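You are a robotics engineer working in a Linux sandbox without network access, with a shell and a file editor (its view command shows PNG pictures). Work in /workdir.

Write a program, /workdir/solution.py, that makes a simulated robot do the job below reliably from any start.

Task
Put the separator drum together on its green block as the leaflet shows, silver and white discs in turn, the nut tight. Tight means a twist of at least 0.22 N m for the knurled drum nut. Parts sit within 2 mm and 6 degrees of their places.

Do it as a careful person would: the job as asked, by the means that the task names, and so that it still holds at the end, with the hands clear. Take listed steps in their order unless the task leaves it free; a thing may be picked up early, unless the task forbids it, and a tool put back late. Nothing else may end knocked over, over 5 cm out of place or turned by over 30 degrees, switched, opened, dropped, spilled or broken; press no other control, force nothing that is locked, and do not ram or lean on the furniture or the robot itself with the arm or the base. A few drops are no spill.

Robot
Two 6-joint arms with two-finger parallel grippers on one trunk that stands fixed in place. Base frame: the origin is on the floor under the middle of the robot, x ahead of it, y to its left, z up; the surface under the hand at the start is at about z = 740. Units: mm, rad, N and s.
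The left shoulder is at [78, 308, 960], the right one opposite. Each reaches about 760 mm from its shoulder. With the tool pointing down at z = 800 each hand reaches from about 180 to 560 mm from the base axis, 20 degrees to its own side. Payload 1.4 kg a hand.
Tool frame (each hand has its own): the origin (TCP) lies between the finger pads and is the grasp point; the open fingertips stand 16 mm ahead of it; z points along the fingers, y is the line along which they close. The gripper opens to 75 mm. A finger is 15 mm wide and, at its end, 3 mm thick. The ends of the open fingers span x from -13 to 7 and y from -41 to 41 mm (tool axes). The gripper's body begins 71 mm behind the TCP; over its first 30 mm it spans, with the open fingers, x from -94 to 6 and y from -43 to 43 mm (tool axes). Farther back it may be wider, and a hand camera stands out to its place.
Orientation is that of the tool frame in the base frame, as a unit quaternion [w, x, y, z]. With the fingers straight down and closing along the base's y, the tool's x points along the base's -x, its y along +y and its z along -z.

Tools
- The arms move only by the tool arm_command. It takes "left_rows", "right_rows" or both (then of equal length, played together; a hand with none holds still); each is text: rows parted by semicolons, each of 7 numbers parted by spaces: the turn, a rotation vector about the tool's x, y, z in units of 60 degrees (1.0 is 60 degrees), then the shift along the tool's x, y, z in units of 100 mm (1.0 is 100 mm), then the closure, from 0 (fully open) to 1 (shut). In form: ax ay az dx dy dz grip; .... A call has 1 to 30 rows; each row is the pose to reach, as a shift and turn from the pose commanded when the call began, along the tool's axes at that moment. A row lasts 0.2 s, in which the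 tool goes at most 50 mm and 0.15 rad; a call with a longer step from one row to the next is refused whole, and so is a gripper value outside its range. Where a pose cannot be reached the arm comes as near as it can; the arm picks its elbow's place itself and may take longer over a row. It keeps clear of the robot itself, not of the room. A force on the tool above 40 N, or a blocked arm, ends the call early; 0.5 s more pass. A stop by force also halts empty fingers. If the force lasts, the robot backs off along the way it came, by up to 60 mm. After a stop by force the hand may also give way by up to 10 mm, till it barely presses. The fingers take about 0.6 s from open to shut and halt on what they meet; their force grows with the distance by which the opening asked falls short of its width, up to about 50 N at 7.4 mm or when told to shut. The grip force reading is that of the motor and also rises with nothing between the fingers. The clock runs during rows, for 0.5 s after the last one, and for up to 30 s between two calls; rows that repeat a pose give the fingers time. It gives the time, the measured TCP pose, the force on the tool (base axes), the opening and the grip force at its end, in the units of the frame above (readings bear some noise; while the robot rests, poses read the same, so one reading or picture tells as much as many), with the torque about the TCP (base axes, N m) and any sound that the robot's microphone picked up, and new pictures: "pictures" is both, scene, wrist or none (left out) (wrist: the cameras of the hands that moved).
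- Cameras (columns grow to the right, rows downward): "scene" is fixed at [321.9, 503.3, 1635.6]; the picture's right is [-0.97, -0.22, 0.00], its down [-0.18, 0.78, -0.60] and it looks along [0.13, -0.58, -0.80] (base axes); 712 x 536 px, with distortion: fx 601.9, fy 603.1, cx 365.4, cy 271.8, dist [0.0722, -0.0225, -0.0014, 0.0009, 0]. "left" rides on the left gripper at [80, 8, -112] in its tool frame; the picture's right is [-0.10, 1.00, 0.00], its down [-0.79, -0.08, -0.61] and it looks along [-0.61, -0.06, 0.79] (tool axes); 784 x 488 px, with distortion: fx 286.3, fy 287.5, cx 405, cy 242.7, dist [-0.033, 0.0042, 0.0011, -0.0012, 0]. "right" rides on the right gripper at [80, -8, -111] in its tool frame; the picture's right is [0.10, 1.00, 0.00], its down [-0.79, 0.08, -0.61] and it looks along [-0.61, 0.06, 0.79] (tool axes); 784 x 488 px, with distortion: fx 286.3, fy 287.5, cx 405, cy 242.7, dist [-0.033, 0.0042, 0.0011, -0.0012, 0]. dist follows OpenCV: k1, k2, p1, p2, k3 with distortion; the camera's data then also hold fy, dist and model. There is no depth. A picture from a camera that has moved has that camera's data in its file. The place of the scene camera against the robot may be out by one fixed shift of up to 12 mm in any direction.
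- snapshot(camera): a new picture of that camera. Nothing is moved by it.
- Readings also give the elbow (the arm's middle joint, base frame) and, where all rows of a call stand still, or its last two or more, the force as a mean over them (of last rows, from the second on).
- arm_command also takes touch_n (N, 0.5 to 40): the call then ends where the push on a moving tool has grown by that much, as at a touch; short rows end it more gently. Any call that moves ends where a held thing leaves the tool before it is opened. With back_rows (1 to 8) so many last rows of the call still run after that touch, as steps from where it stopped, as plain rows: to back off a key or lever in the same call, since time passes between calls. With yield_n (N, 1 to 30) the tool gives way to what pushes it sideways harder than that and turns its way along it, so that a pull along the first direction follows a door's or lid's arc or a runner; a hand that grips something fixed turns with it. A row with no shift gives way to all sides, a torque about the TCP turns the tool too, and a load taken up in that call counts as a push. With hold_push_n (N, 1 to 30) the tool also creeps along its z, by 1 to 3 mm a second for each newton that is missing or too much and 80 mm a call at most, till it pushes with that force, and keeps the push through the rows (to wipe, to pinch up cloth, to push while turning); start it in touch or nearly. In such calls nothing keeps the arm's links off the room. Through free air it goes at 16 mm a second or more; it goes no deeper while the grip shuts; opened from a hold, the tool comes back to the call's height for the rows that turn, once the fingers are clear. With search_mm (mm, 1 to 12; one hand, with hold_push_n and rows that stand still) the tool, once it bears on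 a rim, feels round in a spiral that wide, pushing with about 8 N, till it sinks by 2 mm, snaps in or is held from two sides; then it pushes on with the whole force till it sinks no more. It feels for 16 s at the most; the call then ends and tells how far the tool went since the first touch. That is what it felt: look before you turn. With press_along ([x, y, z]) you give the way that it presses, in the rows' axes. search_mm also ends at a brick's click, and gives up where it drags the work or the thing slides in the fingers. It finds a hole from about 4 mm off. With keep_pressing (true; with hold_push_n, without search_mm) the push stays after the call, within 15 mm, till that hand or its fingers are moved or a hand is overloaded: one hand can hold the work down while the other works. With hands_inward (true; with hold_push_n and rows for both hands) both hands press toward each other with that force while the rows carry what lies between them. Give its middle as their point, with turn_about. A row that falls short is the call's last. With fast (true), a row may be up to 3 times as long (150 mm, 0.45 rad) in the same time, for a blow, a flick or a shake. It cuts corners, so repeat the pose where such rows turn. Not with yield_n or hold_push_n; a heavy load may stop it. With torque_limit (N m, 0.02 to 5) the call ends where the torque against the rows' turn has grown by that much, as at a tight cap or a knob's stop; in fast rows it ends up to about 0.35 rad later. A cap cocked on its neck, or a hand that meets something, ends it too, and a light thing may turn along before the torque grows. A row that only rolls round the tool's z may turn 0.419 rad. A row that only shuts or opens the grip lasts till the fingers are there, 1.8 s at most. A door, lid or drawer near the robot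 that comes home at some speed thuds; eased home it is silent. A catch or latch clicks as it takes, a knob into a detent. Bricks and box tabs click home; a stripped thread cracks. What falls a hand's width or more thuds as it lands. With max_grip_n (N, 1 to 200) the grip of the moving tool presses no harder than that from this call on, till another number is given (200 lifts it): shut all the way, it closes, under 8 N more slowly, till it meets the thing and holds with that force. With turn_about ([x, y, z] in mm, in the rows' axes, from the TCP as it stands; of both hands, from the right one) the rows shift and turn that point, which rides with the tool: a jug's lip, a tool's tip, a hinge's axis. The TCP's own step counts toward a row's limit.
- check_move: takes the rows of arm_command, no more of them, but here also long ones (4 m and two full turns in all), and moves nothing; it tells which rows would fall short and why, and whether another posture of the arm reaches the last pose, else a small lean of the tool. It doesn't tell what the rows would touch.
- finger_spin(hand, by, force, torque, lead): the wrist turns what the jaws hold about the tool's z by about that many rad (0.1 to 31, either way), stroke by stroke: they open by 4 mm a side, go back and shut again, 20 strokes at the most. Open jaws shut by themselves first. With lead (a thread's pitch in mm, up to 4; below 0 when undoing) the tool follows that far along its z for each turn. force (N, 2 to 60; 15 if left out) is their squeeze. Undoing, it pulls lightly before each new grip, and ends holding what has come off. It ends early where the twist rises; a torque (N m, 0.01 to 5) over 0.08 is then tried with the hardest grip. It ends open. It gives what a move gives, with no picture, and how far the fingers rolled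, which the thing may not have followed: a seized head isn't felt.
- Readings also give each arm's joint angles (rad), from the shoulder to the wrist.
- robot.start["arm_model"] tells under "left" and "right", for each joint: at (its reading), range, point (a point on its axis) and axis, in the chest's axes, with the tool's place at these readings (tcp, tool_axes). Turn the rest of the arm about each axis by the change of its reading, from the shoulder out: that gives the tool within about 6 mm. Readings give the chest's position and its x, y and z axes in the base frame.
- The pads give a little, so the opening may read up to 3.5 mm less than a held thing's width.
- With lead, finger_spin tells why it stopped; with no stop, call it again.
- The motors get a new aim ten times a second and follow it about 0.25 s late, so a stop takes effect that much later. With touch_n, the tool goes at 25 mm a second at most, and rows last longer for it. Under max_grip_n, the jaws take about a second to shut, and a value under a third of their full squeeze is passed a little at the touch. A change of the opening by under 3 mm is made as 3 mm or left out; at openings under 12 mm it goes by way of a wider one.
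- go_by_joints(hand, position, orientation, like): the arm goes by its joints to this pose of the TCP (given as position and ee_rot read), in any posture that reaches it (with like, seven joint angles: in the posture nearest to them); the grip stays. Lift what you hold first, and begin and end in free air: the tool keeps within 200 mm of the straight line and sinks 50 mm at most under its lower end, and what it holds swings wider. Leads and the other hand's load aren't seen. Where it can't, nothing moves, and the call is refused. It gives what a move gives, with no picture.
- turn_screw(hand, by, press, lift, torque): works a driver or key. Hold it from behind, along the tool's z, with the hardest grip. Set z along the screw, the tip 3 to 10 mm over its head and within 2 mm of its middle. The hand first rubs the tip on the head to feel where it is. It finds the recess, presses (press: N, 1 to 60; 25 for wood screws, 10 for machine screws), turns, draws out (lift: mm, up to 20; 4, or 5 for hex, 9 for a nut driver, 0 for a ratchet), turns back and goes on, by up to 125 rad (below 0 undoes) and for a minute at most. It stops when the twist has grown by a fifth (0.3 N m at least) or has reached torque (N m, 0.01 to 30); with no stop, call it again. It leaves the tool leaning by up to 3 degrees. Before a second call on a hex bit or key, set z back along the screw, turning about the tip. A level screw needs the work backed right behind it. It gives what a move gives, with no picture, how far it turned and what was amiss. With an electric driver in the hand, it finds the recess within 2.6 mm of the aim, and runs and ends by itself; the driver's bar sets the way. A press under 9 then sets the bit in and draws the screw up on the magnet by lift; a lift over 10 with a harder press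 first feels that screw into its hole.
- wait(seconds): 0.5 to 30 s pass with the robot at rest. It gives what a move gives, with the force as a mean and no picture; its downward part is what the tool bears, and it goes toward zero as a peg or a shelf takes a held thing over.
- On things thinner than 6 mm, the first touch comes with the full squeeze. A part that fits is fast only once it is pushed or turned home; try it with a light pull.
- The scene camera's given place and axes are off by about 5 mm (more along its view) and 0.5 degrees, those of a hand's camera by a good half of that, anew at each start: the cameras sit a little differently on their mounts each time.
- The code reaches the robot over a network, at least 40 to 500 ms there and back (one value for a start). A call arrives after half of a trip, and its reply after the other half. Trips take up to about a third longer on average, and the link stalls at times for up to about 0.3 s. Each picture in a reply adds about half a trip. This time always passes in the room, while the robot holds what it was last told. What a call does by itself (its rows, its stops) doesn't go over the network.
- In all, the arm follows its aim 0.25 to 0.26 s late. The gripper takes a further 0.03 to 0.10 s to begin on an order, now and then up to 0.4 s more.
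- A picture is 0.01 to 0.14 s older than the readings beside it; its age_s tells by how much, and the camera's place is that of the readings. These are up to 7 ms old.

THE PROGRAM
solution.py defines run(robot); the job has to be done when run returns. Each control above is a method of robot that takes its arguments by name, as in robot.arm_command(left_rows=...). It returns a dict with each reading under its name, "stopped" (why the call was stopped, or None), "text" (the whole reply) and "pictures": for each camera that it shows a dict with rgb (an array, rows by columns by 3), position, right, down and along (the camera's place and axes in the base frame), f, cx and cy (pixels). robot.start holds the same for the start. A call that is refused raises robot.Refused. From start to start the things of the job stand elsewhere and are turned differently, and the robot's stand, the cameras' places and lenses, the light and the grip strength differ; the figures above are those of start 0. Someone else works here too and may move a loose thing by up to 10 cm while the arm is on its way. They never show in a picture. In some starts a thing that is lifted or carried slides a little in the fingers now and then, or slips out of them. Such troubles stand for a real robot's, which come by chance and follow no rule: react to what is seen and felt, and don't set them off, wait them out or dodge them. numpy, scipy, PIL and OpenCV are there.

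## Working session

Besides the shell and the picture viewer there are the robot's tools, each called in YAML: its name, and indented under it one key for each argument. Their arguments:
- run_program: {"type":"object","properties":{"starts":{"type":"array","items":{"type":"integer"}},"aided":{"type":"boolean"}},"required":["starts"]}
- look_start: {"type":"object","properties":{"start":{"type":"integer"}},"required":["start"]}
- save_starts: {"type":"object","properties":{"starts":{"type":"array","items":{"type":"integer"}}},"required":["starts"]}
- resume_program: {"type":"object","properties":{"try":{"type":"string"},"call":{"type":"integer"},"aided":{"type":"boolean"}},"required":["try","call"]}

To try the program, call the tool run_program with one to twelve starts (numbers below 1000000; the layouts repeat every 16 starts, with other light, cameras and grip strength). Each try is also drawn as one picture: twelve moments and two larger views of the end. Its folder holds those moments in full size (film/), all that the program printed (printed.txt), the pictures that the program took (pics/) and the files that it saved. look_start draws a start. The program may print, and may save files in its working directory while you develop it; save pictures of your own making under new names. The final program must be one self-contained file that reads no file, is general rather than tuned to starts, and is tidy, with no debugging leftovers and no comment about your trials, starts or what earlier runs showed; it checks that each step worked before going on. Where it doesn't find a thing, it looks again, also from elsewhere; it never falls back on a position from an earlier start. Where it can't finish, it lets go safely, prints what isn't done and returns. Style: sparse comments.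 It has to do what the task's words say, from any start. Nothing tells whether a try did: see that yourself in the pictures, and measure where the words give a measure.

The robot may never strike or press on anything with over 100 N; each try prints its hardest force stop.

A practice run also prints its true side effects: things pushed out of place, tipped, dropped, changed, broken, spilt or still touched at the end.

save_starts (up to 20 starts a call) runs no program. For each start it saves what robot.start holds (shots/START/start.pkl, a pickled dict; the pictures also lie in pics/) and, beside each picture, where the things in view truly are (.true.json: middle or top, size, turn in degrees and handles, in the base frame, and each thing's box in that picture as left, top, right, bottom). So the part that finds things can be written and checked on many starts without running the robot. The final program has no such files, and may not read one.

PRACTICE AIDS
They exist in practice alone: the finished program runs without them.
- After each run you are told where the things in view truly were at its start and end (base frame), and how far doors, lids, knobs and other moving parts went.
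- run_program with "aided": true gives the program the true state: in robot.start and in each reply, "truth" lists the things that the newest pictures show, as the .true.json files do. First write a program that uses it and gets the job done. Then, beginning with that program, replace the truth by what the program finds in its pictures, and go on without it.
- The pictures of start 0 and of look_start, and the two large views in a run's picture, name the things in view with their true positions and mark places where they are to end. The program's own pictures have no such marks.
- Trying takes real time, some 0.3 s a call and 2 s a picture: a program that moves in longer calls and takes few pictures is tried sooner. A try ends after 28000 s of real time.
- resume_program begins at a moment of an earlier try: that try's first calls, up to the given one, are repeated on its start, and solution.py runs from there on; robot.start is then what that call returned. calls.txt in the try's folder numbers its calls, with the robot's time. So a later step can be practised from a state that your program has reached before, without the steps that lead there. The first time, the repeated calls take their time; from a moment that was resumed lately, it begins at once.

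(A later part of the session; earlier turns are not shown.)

```bash
cd /workdir; ls; wc -l src/*.py *.py
```

```text
D.pkl
an_id.py
an_id2.py
base.py
cal1.pkl
cal1.py
cal2.pkl
cal2.py
cal3.py
cal4.py
e1.py
e2.py
e3.py
e4.py
kin.py
lib0.py
mont.py
pics
plot.py
runs
shots
solution.py
src
start0
v
vt.py
   71 src/a_arm.py
  174 src/b_vision.py
  174 src/old_b_vision.py
   56 src/t_arm.py
   18 an_id.py
   17 an_id2.py
   27 base.py
   11 cal1.py
   50 cal2.py
   35 cal3.py
   42 cal4.py
   34 e1.py
   37 e2.py
   24 e3.py
   20 e4.py
   26 kin.py
   53 lib0.py
   10 mont.py
   16 plot.py
  147 solution.py
   57 vt.py
 1099 total
```

```bash
cd /workdir; cat src/a_arm.py; cat src/b_vision.py; cat src/t_arm.py
```

```text
import cv2
import numpy as np
from scipy.spatial.transform import Rotation

UP = np.array([0.0, 0.0, 1.0])
JOINTS = [0, 1, 3, 4, 5, 6]
STIFFNESS = np.array([80.0, 80.0, 80.0, 5.0, 5.0, 5.0])


class Trouble(Exception):
    pass


def rot(vector):
    return cv2.Rodrigues(np.asarray(vector, float))[0]


def rotvec(matrix):
    return Rotation.from_matrix(matrix).as_rotvec()


def turn(degrees):
    return rot(UP * np.radians(degrees))


def unit(v):
    return v / np.maximum(np.linalg.norm(v, axis=-1, keepdims=True), 1e-9)


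def tool_axes(heading, pitch):
    """Fingers down, leaning by pitch toward heading (degrees)."""
    return turn(heading) @ rot([0, -np.radians(pitch), 0]) @ np.diag([-1.0, 1.0, -1.0])


class Chain:
    def __init__(self, start, side):
        model = start["arm_model"][side]
        origin, axes = np.array(start["chest position"]), np.array(start["chest axes"])
        self.at = np.array(model["at"])[JOINTS]
        self.limits = np.array(model["range"])[JOINTS]
        self.points = np.array(model["point"])[JOINTS] @ axes + origin
        self.axes = unit(np.array(model["axis"])[JOINTS] @ axes)
        self.tcp = np.array(model["tcp"]) @ axes + origin
        self.tool = rot(rotvec((np.array(model["tool_axes"]) @ axes).T))

    def forward(self, q):
        R, t, axes, points = np.eye(3), np.zeros(3), [], []
        for axis, point, angle in zip(self.axes, self.points, q - self.at):
            axes.append(R @ axis)
            points.append(R @ point + t)
            step = rot(axis * angle)
            R, t = R @ step, t + R @ (point - step @ point)
        p, axes = R @ self.tcp + t, np.array(axes)
        return p, R @ self.tool, np.vstack([np.cross(axes, p - np.array(points)).T, axes.T])

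    def inverse(self, p, R, q):
        q, weight = q.copy(), np.array([1, 1, 1, 200, 200, 200.0])
        for _ in range(60):
            here, axes, J = self.forward(q)
            error = np.r_[p - here, rotvec(R @ axes.T)] * weight
            if np.abs(error).max() < 0.005:
                return q
            J = J * weight[:, None]
            step = np.linalg.solve(J.T @ J + 4 * np.eye(6), J.T @ error)
            q += step * min(1, 0.3 / np.abs(step).max())
        return None

    def allows(self, q, margin):
        if q is None or q[2] < 0.42 + margin:
            return False
        return bool(np.all(q > self.limits[:, 0] + margin) and np.all(q < self.limits[:, 1] - margin))


class Pose:
    def __init__(self, R, p):
        self.R, self.p = np.array(R, float), np.array(p, float)

    def __matmul__(self, other):
        return Pose(self.R @ other.R, self.R @ other.p + self.p)

    def inverse(self):
        return Pose(self.R.T, -self.R.T @ self.p)

    def out(self, points):
        return points @ self.R.T + self.p

    def into(self, points):
        return (points - self.p) @ self.R

    def nudged(self, step):
        """Shifted by step[:3] and turned about its own origin by step[3:]."""
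        return Pose(rot(step[3:]) @ self.R, self.p + step[:3])

    def minus(self, other):
        return np.r_[self.p - other.p, rotvec(self.R @ other.R.T)]


def upright(x, y, z, yaw=0.0):
    return Pose(turn(yaw), [x, y, z])


class Round:
    """A turned part, given by its section (radius, height); creases index the corners that show as edges."""

    def __init__(self, section, creases, flanks):
        self.section, self.creases, self.flanks = np.array(section, float), creases, flanks
        self.radius, self.height = self.section.max(axis=0)
        solid = np.zeros((int(self.height * 4) + 3, int(self.radius * 4) + 3), np.uint8)
        both = np.vstack([self.section, self.section[::-1] * [-1, 1]]) if self.section[:, 0].min() == 0 else self.section
        cv2.fillPoly(solid, [np.round(both * 4 + [0, 1]).astype(np.int32)], 1)
        self.solid = cv2.erode(solid, np.ones((3, 3), np.uint8)) > 0

    def contains(self, points):
        row = np.clip(np.round(points[..., 2] * 4 + 1), 0, self.solid.shape[0] - 1).astype(int)
        column = np.minimum(np.round(np.hypot(points[..., 0], points[..., 1]) * 4), self.solid.shape[1] - 1).astype(int)
        return self.solid[row, column]

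    def edges(self, eye):
        points, tangents = [], []
        for r, z in self.section[self.creases]:
            a = np.linspace(0, 2 * np.pi, 4 * int(np.clip(r * 0.75 + 0.01, 6, 20)), endpoint=False)
            points.append(np.c_[r * np.cos(a), r * np.sin(a), np.full(len(a), z)])
            tangents.append(np.c_[-np.sin(a), np.cos(a), 0 * a])
        for i in self.flanks:
            (r0, z0), (r1, z1) = self.section[i:i + 2]
            cosine = (r0 + (r1 - r0) / (z1 - z0) * (eye[2] - z0)) / max(np.hypot(eye[0], eye[1]), 1e-6)
            count = max(2, int(np.hypot(r1 - r0, z1 - z0) / 2.5))
            s = (np.arange(count) + 0.5) / count
            for side in (-1, 1) if abs(cosine) < 0.95 else ():
                a = np.arctan2(eye[1], eye[0]) + side * np.arccos(cosine)
                start, end = (np.array([r * np.cos(a), r * np.sin(a), z]) for r, z in ((r0, z0), (r1, z1)))
                points.append(start + s[:, None] * (end - start))
                tangents.append(np.tile(unit(end - start), (count, 1)))
        self.counts = [len(p) for p in points]
        return np.vstack(points), np.vstack(tangents)


class Blocky:
    """Boxes (half x, half y, bottom, top), less hollows; rims (half x, half y, height) show as edges."""

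    def __init__(self, boxes, hollows, rims):
        self.boxes, self.hollows, self.rims = boxes, hollows, rims
        self.radius = max(np.hypot(b[0], b[1]) for b in boxes)
        self.height = max(b[3] for b in boxes)

    def contains(self, points):
        x, y, z = np.abs(points[..., 0]), np.abs(points[..., 1]), points[..., 2]

        def within(boxes, skin):
            return np.any([(x < a - skin) & (y < b - skin) & (z > low + skin) & (z < high - skin)
                           for a, b, low, high in boxes], axis=0)
        return within(self.boxes, 0.3) & ~within(self.hollows, -0.3)

    def edges(self, eye):
        points, tangents = [], []
        for a, b, z in self.rims:
            corners = np.array([[a, b, z], [-a, b, z], [-a, -b, z], [a, -b, z]], float)
            count = int(np.clip((a + b) / 3, 10, 24))
            s = np.linspace(0.08, 0.92, count)[:, None]
            for start, end in zip(corners, np.roll(corners, -1, axis=0)):
                points.append(start + s * (end - start))
                tangents.append(np.tile(unit(end - start), (count, 1)))
        self.counts = [sum(len(p) for p in points[i:i + 4]) for i in range(0, len(points), 4)]
        return np.vstack(points), np.vstack(tangents)


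def hidden(points, eye, shape, pose):
    """Which of the points lie behind the shape, seen from the eye."""
    start, way = pose.into(points), unit(eye - points) @ pose.R
    middle, size = UP * shape.height / 2, np.hypot(shape.radius, shape.height / 2)
    along = np.sum((middle - start) * way, axis=1)
    near = (np.linalg.norm(start + along[:, None] * way - middle, axis=1) < size) & (along > -size)
    result = np.zeros(len(points), bool)
    if near.any():
        t = np.maximum(along[near] - size, 1.0)[:, None] + np.arange(0, 2 * size, 1.2)
        result[near] = shape.contains(start[near, None] + t[..., None] * way[near, None]).any(axis=1)
    return result


class View:
    def __init__(self, picture):
        self.rgb = picture["rgb"]
        self.focal = np.array([picture["f"], picture.get("fy", picture["f"])])
        self.middle = np.array([picture["cx"], picture["cy"]])
        self.dist = np.array(picture.get("dist", np.zeros(5)), float)
        self.told = Pose(rot(rotvec(np.array([picture[k] for k in ("right", "down", "along")]).T)), picture["position"])
        self.camera = self.told
        self.smooth = cv2.GaussianBlur(self.rgb.astype(np.float32), (0, 0), 0.7)
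        self.free = np.zeros(self.rgb.shape[:2], np.uint8)
        self.free[4:-4, 4:-4] = 1

    def pixels(self, local):
        depth = np.maximum(local[..., 2], 5.0)
        x, y = np.clip(local[..., 0] / depth, -2.2, 2.2), np.clip(local[..., 1] / depth, -2.2, 2.2)
        k1, k2, p1, p2, k3 = self.dist
        r2 = x * x + y * y
        gain = 1 + r2 * (k1 + r2 * (k2 + r2 * k3))
        bent = np.stack([x * gain + 2 * p1 * x * y + p2 * (r2 + 2 * x * x),
                         y * gain + p1 * (r2 + 2 * y * y) + 2 * p2 * x * y], axis=-1)
        return bent * self.focal + self.middle

    def project(self, points):
        return self.pixels(self.camera.into(points))

    def rays(self, uv):
        matrix = np.array([[self.focal[0], 0, self.middle[0]], [0, self.focal[1], self.middle[1]], [0, 0, 1]])
        xy = cv2.undistortPoints(np.array(uv, float).reshape(-1, 1, 2), matrix, self.dist)[:, 0]
        return np.c_[xy, np.ones(len(xy))] @ self.camera.R.T

    def on_level(self, uv, z):
        rays = self.rays(uv)
        return self.camera.p + rays * ((z - self.camera.p[2]) / np.minimum(rays[:, 2], -0.05))[:, None]

    def sample(self, image, uv, mode=cv2.INTER_LINEAR):
        flat = uv.reshape(len(uv), -1, 2).astype(np.float32)
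        return cv2.remap(image, flat, None, mode).reshape(uv.shape[:-1] + image.shape[2:])

    def shows(self, uv):
        return self.sample(self.free, uv, cv2.INTER_NEAREST) > 0

    def outline(self, shape, pose, others=()):
        """Points of the shape's visible edges, their pixels and their normals in the picture."""
        points, tangents = shape.edges(pose.into(self.camera.p))
        points, tangents = pose.out(points), tangents @ pose.R.T
        uv = self.project(points)
        along = unit(self.project(points + 0.2 * tangents) - uv)
        seen = self.shows(uv)
        for other, place in [(shape, pose), *others]:
            seen[seen] = ~hidden(points[seen], self.camera.p, other, place)
        self.seen = seen
        return points[seen], uv[seen], (along[:, ::-1] * [-1, 1])[seen]

    def edge_near(self, uv, normals, reach):
        """Offset along each normal to the likeliest edge within reach (pixels), and its strength from 0 to 1."""
        offsets = np.arange(-np.ceil(reach) - 1.5, np.ceil(reach) + 1.6, 0.5)
        line = uv[:, None] + offsets[:, None] * normals[:, None]
        side = (normals[:, ::-1] * [1, -1])[:, None]
        colours = sum(self.sample(self.smooth, line + s * side) for s in (-1, 0, 1)) / 3
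        slope = np.linalg.norm(colours[:, 2:] - colours[:, :-2], axis=2) / (colours[:, 1:-1].mean(axis=2) + 60)
        left, mid, right = slope[:, :-2], slope[:, 1:-1], slope[:, 2:]
        peak = (mid >= left) & (mid > right) & self.shows(line[:, 2:-2])
        where = offsets[2:-2] + 0.25 * (right - left) / np.maximum(2 * mid - left - right, 1e-6) * peak
        strength = peak * np.clip((mid - 0.015) / (mid + 0.04), 0, 1)
        best = np.argmax(strength * np.exp(-2 * (where / reach) ** 2), axis=1)[:, None]
        return np.take_along_axis(where, best, 1)[:, 0], np.take_along_axis(strength, best, 1)[:, 0]

import pickle
LOG = []
def dump(): pickle.dump(LOG, open('log.pkl', 'wb'))
def thing(r, name): return [t for t in r['truth'] if t['name'] == name]

class Arm:
    def __init__(self, robot, side):
        self.robot, self.side, self.chain = robot, side, Chain(robot.start, side)
        self.closure = 0.0
        self.q = self.chain.at.copy()
        self.read(robot.start)
        self.aim = self.q.copy()
        self.band = np.array([[-8, -31, -19, -15, -13, -13], [8, 21, 13, 13, 13, 13]]) / 1000
    def read(self, r):
        self.r = r
        w, x, y, z = r[self.side + '_ee_rot']
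        self.p, self.R = np.array(r[self.side + '_position']), Rotation.from_quat([x, y, z, w]).as_matrix()
        q = np.array(r[self.side + '_joint angles'])[JOINTS]
        self.q = q
    def send(self, aims, tag='', **kw):
        for i in range(0, len(aims), 30):
            p0, R0, _ = self.chain.forward(self.aim)
            rows = []
            for q in aims[i:i+30]:
                p, R, _ = self.chain.forward(q)
                rows.append(np.r_[rotvec(R0.T @ R) / (np.pi / 3), R0.T @ (p - p0) / 100, self.closure])
            last = i + 30 >= len(aims)
            r = self.robot.arm_command(**{self.side + '_rows': ';'.join(' '.join('%.6f' % x for x in row) for row in rows)}, **(kw if last else {}))
            self.aim = aims[i:i+30][-1]
            self.read(r)
            if r['stopped'] or 'out of reach' in r['text']: print('PROBLEM', tag, r['stopped'], [k for k in r if 'reach' in k])
        LOG.append(dict(tag=tag, side=self.side, aim=self.aim, r=r))
        return r
    def move(self, p, R, step=25, hold=3, tag='', **kw):
        p = np.array(p, float)
        p0, R0, _ = self.chain.forward(self.q)
        w = rotvec(R @ R0.T)
        n = int(np.ceil(1.5 * max(np.linalg.norm(p - p0) / step, np.linalg.norm(w) / 0.09))) + 1
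        q, lag, aims = self.q, self.aim - self.q, []
        for k in range(1, n + 1):
            s = (1 - np.cos(np.pi * k / n)) / 2
            nq = self.chain.inverse(p0 + s * (p - p0), rot(w * s) @ R0, q)
            if not self.chain.allows(nq, 0.04): print('UNREACH', tag, p, nq); return None
            lag = np.where(nq - q > 2e-4, self.band[1], np.where(nq - q < -2e-4, self.band[0], lag))
            q = nq; aims.append(q + lag)
        prev = self.aim; out = []
        for a in aims:
            pa, Ra, _ = self.chain.forward(a); pb, Rb, _ = self.chain.forward(prev)
            m = int(np.ceil(max(np.linalg.norm(pa - pb) / 45, np.linalg.norm(rotvec(Ra @ Rb.T)) / 0.135, 1)))
            out += [prev + (a - prev) * (j + 1) / m for j in range(m)]; prev = a
        r = self.send(out + [out[-1]] * hold, tag=tag, **kw)
        print(tag, self.side, 't', r['t'], np.round(p), 'err', np.round(self.p - p, 1), np.round((self.q - q) * 1000), 'lag', np.round((self.aim - self.q) * 1000))
        return r
    def heading(self, p): return np.degrees(np.arctan2(p[1] - self.chain.points[0][1], p[0] - self.chain.points[0][0]))
    def to(self, p, pitch, roll=0, **kw): return self.move(p, tool_axes(self.heading(p) + roll, pitch), **kw)
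```

View /workdir/start0/pics/000_scene.png

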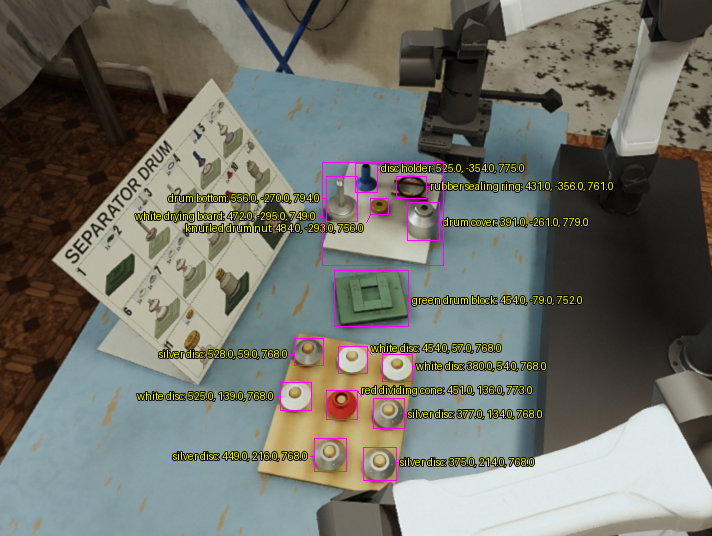

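```bash
cd /workdir; cat vt.py; cat cal4.py; cat cal3.py; cat mont.py plot.py; ls runs runs/005_start0 runs/005_start0/pics runs/003_start0/pics; ls v
```

```text
exec(open('/workdir/src/a_arm.py').read()+open('/workdir/src/old_b_vision.py').read())
import pickle
from mont import mont
from scipy.optimize import least_squares
np.set_printoptions(precision=2,suppress=True,linewidth=200)
D=dict(dr=24,dz0=1.2,dr1=13.5,dz1=12,dh=9.8, cn=12,cz=22,ch=9.8,cs=12, hr=23,hs=12,hsz=11,ht=9,hc=48,hr2=7.8,hz=50,hh=6.6,
 bf=8,br=32,bz=15,bb=25,bbz=17,bs=6,bsz=20,bt=5,bH=89, vr=29.5,vz=36,vn=16,vz2=49,vH=58,vh=6.8,nr=17.5,nH=13,nh=6,
 ka=60,kb=50,kz=16,kc=36,kd=36,kH=24,ks=16,kf=16,pr=6,pz=18,rr=27.5,rt=2)
def shapes(D):
    globals().update(D)
    return {
 'disc':Round([(dh,0),(dr,0),(dr,dz0),(dr1,dz1),(dh,dz1)],[1,3,4],[2]),
 'peg':Round([(0,0),(9,0),(9,pz-4),(pr,pz),(0,pz)],[3],[]),
 'cone':Round([(ch,0),(dr,0),(dr,dz0),(dr1,cs),(cn,cs),(cn,cz),(ch,cz)],[1,5,6],[2,4]),
 'holder':Round([(hh,0),(hr,0),(hr,.5),(hs,hsz),(ht,hsz),(ht,hc),(hr2,hz),(hh,hz)],[1,7],[2,4]),
 'bottom':Round([(0,bf),(br,bf),(br,bz),(bb,bz),(bb,bbz),(bs,bsz),(bs,77),(5.5,77),(5.5,bH-1),(bt,bH),(0,bH)],[1,2,4,9],[5]),
 'cover':Round([(vh,0),(vr,0),(vr,vz),(vn,vz2),(vn,vH),(vh,vH)],[1,2,4,5],[1,2,3]),
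 'nut':Round([(nh,0),(nr,0),(nr,nH),(nh,nH)],[1,2,3],[1]),
 'ring':Round([(rr-rt,rt),(rr,0),(rr+rt,rt),(rr,2*rt)],[0,2],[]),
 'block':Blocky([(ka,kb,0,kz),(kc,kd,kz-1,kH)],[(ks,ks,kf,40)],[(kc,kd,kH),(ks,ks,kH),(ka,kb,kz)])}
NAMES={'green drum block':'block','drum bottom':'bottom','rubber sealing ring':'ring','disc holder':'holder','silver disc':'disc','white disc':'disc','red dividing cone':'cone','drum cover':'cover','knurled drum nut':'nut'}
def bodies(truth):
    return [(NAMES[t['name']],upright(t['centre'][0],t['centre'][1],t['foot_top_z'][0],t['yaw'])) for t in truth if t['name'] in NAMES and t['tilt']==0]
def draw(v,items,scale=1,col=(255,0,255)):
    im=cv2.resize(v.rgb,None,fx=scale,fy=scale,interpolation=cv2.INTER_CUBIC)
    for i,(sh,po) in enumerate(items):
        _,uv,_=v.outline(sh,po,items[:i]+items[i+1:])
        for u in uv: cv2.circle(im,tuple(np.round((u+.5)*scale-.5).astype(int)),1 if scale>2 else 0,col,-1)
    return im
def mask_hand(v):
    m=np.zeros_like(v.free); dark=(v.smooth.max(2)<75).astype(np.uint8)
    for poly in ([(327,198),(335,400),(170,400),(175,345),(290,240)],[(470,198),(465,400),(620,400),(615,345),(510,235)],[(170,340),(620,340),(560,488),(230,488)]):
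        cv2.fillPoly(m,[np.array(poly)],1)
    v.free[cv2.dilate(m,np.ones((7,7),np.uint8))>0]=0
def fit_cam(v,items,coarse=True):
    def gather():
        o=[v.outline(sh,po,items[:i]+items[i+1:]) for i,(sh,po) in enumerate(items)]
        return [np.vstack(x) for x in zip(*o)]
    if coarse:
        P,uv,n=gather()
        g=cv2.GaussianBlur(v.smooth,(0,0),1.2); gx=cv2.Sobel(g,cv2.CV_32F,1,0)/8; gy=cv2.Sobel(g,cv2.CV_32F,0,1)/8
        T=np.dstack([(gx*gx-gy*gy).sum(2),(2*gx*gy).sum(2)]); mag=np.linalg.norm(T,axis=2,keepdims=True); T=T/(mag+9)*v.free[...,None]
        T=cv2.GaussianBlur(T.astype(np.float32),(0,0),1.5); N2=np.c_[n[:,0]**2-n[:,1]**2,2*n[:,0]*n[:,1]]
        loc=v.camera.into(P[::2]); best=[]
        for a in np.arange(-8,8.1,.5):
            for b in np.arange(-4,4.1,.5):
                for c in(-2,0,2):
                    w=np.radians([a,b,c]); best.append(((v.sample(T,v.pixels(loc@rot(w)))*N2[::2]).sum(),w))
        w=max(best,key=lambda x:x[0])[1]; v.camera=Pose(v.camera.R@rot(w),v.camera.p)
    for reach in ([8,8,6,5,4,3,3,2,2,1.5] if coarse else [2,1.5,1.5]):
        P,uv,n=gather(); d,s=v.edge_near(uv,n,reach)
        J=np.stack([np.sum((v.pixels(v.camera.nudged(np.eye(6)[k]*e).into(P))-uv)*n,1)/e for k,e in enumerate([.1]*3+[.001]*3)],1)
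        x=np.zeros(6)
        for _ in range(4):
            w=s/(1+((d-J@x)/(reach/3))**2); x=np.linalg.solve(J.T@(J*w[:,None])+np.diag([.02]*3+[100]*3),J.T@(w*d))
        v.camera=v.camera.nudged(x)
    return np.mean(s*(np.abs(d)<1)),len(d)
from vt import *
def toolpose(r,side):
    w,x,y,z=r[side+'_ee_rot']; return Pose(Rotation.from_quat([x,y,z,w]).as_matrix(),r[side+'_position'])
V=[]
def add(r,side,g):
    v=View(r['pictures'][side]); v.told=toolpose(r,side).inverse()@v.told; v.g=g; v.op=r[side+'_opening']; v.side=side; V.append(v)
for s in range(16):
    st=pickle.load(open(f'shots/{s}/start.pkl','rb'))
    for i,side in enumerate(('right','left')): add(st,side,2*s+i)
for side in('right','left'):
    vs=[v for v in V if v.side==side]; print(side,np.mean([v.told.p for v in vs],0),np.std([v.told.p for v in vs],0),np.std([rotvec(v.told.R@vs[0].told.R.T) for v in vs],0)*1000)
for run,tags in(('002_start0',('half',)),('003_start0',("lift","show"))):
    for e in pickle.load(open(f'runs/{run}/log.pkl','rb')):
        if e['tag'] in tags: add(e['r'],e['side'],int(e['side']=='left'))
def model(m,op):
    polys=[np.array([[6.5,m[0],15],[6.5,m[1],0],[6.5,m[2],-12],[6.5,m[3],-30],[6.5,m[4],-50]]),np.array([[m[5],m[7],12],[m[6],m[9],-25]])]
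    P=[];T=[]
    for sg in(-1,1):
        for po in polys:
            po=(po+[0,op/2,0])*[1,sg,1]
            for a,b in zip(po,po[1:]):
                n=6 if len(po)>2 else 20
                P.append(a+(np.arange(n)[:,None]+.5)/n*(b-a)); T.append(np.tile(unit(b-a),(n,1)))
        P.append(np.array([[6.5,sg*(op/2+y),m[8]] for y in(1,1.5,2)])); T.append(np.tile([0,1.,0],(3,1)))
    return np.vstack(P),np.vstack(T)
m=np.array([2.5,5.2,7.4,15,23,-8,-34,0,15.,1]); X=np.zeros((32,6)); m0=m.copy()
for it,reach in enumerate([14,12,10,8,6,5,4,3,3,2,2,1.5,1.5]):
    N=len(m)+32*6; H=np.zeros((N,N)); g=np.zeros(N); sc=[]
    for v in V:
        v.camera=v.told.nudged(X[v.g]); P,T=model(m,v.op); uv=v.project(P); n=unit(v.project(P+.2*T)-uv)[:,::-1]*[-1,1]
        d,s=v.edge_near(uv,n,reach); w=s/(1+(d/(reach/3))**2); f=lambda u:np.sum((u-uv)*n,1); v.uv=uv
        J=np.stack([f(v.project(model(m+np.eye(len(m))[k]*.01,v.op)[0]))/.01 for k in range(len(m))]+[f(v.pixels(v.camera.nudged(np.eye(6)[a]*e).into(P)))/e for a,e in enumerate([.1]*3+[.001]*3)],1)
        idx=list(range(len(m)))+list(len(m)+6*v.g+np.arange(6)); H[np.ix_(idx,idx)]+=J.T@(J*w[:,None]); g[idx]+=J.T@(w*d); sc.append(np.mean((np.abs(d)<.6)&(s>.2)))
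    pr=np.r_[np.full(len(m),.01),np.tile([1/2.5**2]*3+[1/.004**2]*3,32)]; pr[7]=1
    x=np.linalg.solve(H+np.diag(pr),g-pr*np.r_[m-m0,X.ravel()]); m+=x[:len(m)]; X+=x[len(m):].reshape(32,6)
print(m,np.round(sc,2)); print('mean',X[::2].mean(0),X[1::2].mean(0),'std',X.std(0)*[1,1,1,1e3,1e3,1e3]); print(X[[0,1,8,9,21]]*[1,1,1,1e3,1e3,1e3])
ims=[]
for v in (V[0],V[9],V[32],V[33]):
    im=cv2.resize(cv2.convertScaleAbs(v.rgb,alpha=1.3),None,fx=2,fy=2)
    for u in v.uv: cv2.circle(im,tuple(np.round((u+.5)*2-.5).astype(int)),1,(255,0,255),-1)
    ims.append(im[370:720,400:1200])
mont(ims,'v/a.png')
from vt import *
C=pickle.load(open('cal2.pkl','rb')); G=[]
for run in('005_start0','005_start4','005_start10'):
  st=pickle.load(open(f'shots/{run[9:]}/start.pkl','rb'))
  for side in('right','left'):
    cs=[c for c in C if c['run']==run and c['e']['side']==side]
    if len(cs)<5: continue
    ch=Chain(st,side); data=[]
    for c in cs:
        r=c['e']['r']; w,x,y,z=r[side+'_ee_rot']; tool=Pose(Rotation.from_quat([x,y,z,w]).as_matrix(),r[side+'_position'])
        told=View(r['pictures'][side]).told; q=np.array(r[side+'_joint angles'])[JOINTS]
        J=ch.forward(q)[2]; J=J.copy(); J[:3]+=np.cross(J[3:].T,told.p-tool.p).T
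        Jm=np.zeros((6,6)); Jm[:3,:3]=tool.R; Jm[3:,3:]=tool.R/1000
        e=Pose(*c['cam']).minus(told); p,R,Jt=ch.forward(q)
        grav=(Jt[2]+np.cross(Jt[3:].T,R@[-40,0,-120])[:,2])
        data.append((J/1000,Jm,e,np.sign(c['e']['aim']-q),q,grav,c['e']['tag']))
    G.append((run,side,data))
W=np.array([1,1,1,200,200,200.])
def fit(extra,name,common=True,show=False):
    A=[];b=[]; ne=extra(G[0][2][0]).shape[1]; n=len(G)
    for i,(_,_,data) in enumerate(G):
        for d in data:
            row=np.zeros((6,12*n+ne*(1 if common else n))); row[:,12*i:12*i+6]=d[0]; row[:,12*i+6:12*i+12]=d[1]
            o=12*n+(0 if common else ne*i); row[:,o:o+ne]=extra(d); A.append(row*W[:,None]); b.append(d[2]*W)
    A=np.vstack(A);b=np.concatenate(b); pr=np.r_[np.tile([25]*6+[3]*3+[4]*3,n),[10]*(A.shape[1]-12*n)]
    w=np.ones(len(b))
    for _ in range(5):
        x=np.linalg.solve(A.T@(A*w[:,None])/.25+np.diag(1/pr**2),A.T@(w*b)/.25); r=b-A@x; w=1/(1+(r/1.5)**2)
    r=r.reshape(-1,6); print(name,'rms',r[:,:3].std(0),np.degrees(r[:,3:].std(0)/200),'\n',x[12*n:].reshape(-1,max(ne,1)).round(1) if ne else '')
    if show: print(x[:12*n].reshape(n,12).round(1))
fit(lambda d:np.zeros((6,0)),'base')
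fit(lambda d:d[0]*d[3],'sign')
fit(lambda d:d[0]*d[3],'sign each',False)
fit(lambda d:np.c_[d[0]*d[3],d[0]*d[5]/100],'sign+grav',show=True)
fit(lambda d:np.c_[d[0]*d[3],d[0]*(d[4]-[0,.7,1.2,.9,1.57,0])],'sign+gain each',False,show=True)
import cv2,numpy as np,pickle,sys
def mont(ims,out,cols=2,scale=1):
    ims=[cv2.resize(i,None,fx=scale,fy=scale,interpolation=cv2.INTER_CUBIC if scale>1 else cv2.INTER_AREA) for i in ims]
    h=max(i.shape[0] for i in ims); w=max(i.shape[1] for i in ims)
    rows=-(-len(ims)//cols); M=np.zeros((rows*h,cols*w,3),np.uint8)
    for k,i in enumerate(ims): M[k//cols*h:k//cols*h+i.shape[0],k%cols*w:k%cols*w+i.shape[1]]=i
    cv2.imwrite(out,M[:,:,::-1])
def pics(run,tags=None):
    L=pickle.load(open(f'runs/{run}/log.pkl','rb'))
    return {e['tag']:e['r']['pictures'][e['side']] for e in L if e['r'].get('pictures')}
import cv2,numpy as np
def scatter(panels,out,cols=3,W=480,H=300):
    rows=-(-len(panels)//cols); M=np.full((rows*H,cols*W,3),255,np.uint8)
    C=[(255,0,0),(0,0,255),(0,150,0),(150,0,150),(0,150,200),(100,100,100)]
    for k,(title,sets) in enumerate(panels):
        im=M[k//cols*H:(k//cols+1)*H,k%cols*W:(k%cols+1)*W]
        X=np.concatenate([s[0] for s in sets]);Y=np.concatenate([s[1] for s in sets])
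        x0,x1,y0,y1=X.min(),X.max()+1e-9,Y.min(),Y.max()+1e-9
        f=lambda x,y:(int(45+(x-x0)/(x1-x0)*(W-55)),int(H-20-(y-y0)/(y1-y0)*(H-40)))
        for t in np.linspace(y0,y1,7):
            cv2.line(im,f(x0,t),f(x1,t),(230,230,230)); cv2.putText(im,'%.3g'%t,(0,f(x0,t)[1]),0,.35,(0,0,0))
        for t in np.linspace(x0,x1,5): cv2.putText(im,'%.3g'%t,(f(t,y0)[0]-15,H-5),0,.35,(0,0,0))
        cv2.putText(im,title,(60,12),0,.45,(0,0,0))
        for c,s in zip(C*5,sets):
            for x,y in zip(*s[:2]): cv2.circle(im,f(x,y),2,c,-1)
    cv2.imwrite(out,M)
runs:
002_start0
003_start0
004_start0
004_start1
004_start7
005_start0
005_start10
005_start4

runs/003_start0/pics:
000_left.json
000_left.png
000_right.json
000_right.png
000_scene.json
000_scene.png
002_right.json
002_right.png
003_right.json
003_right.png
005_right.json
005_right.png
007_right.json
007_right.png
008_right.json
008_right.png
009_right.json
009_right.png
010_right.json
010_right.png
012_left.json
012_left.png
013_left.json
013_left.png
015_left.json
015_left.png
018_left.json
018_left.png
021_right.json
021_right.png
023_right.json
023_right.png
024_right.json
024_right.png

runs/005_start0:
calls.txt
film
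film.png
log.pkl
pics
printed.txt
solution.py

runs/005_start0/pics:
000_left.json
000_left.png
000_right.json
000_right.png
000_scene.json
000_scene.png
002_right.json
002_right.png
004_right.json
004_right.png
005_right.json
005_right.png
006_right.json
006_right.png
008_right.json
008_right.png
009_right.json
009_right.png
010_right.json
010_right.png
012_right.json
012_right.png
013_right.json
013_right.png
015_right.json
015_right.png
016_right.json
016_right.png
019_right.json
019_right.png
021_right.json
021_right.png
024_left.json
024_left.png
026_left.json
026_left.png
027_left.json
027_left.png
028_left.json
028_left.png
030_left.json
030_left.png
031_left.json
031_left.png
033_left.json
033_left.png
036_left.json
036_left.png
037_left.json
037_left.png
039_left.json
039_left.png
a.png
b.png
sc0.png
sc1.png
sc2.png
sc3.png
```

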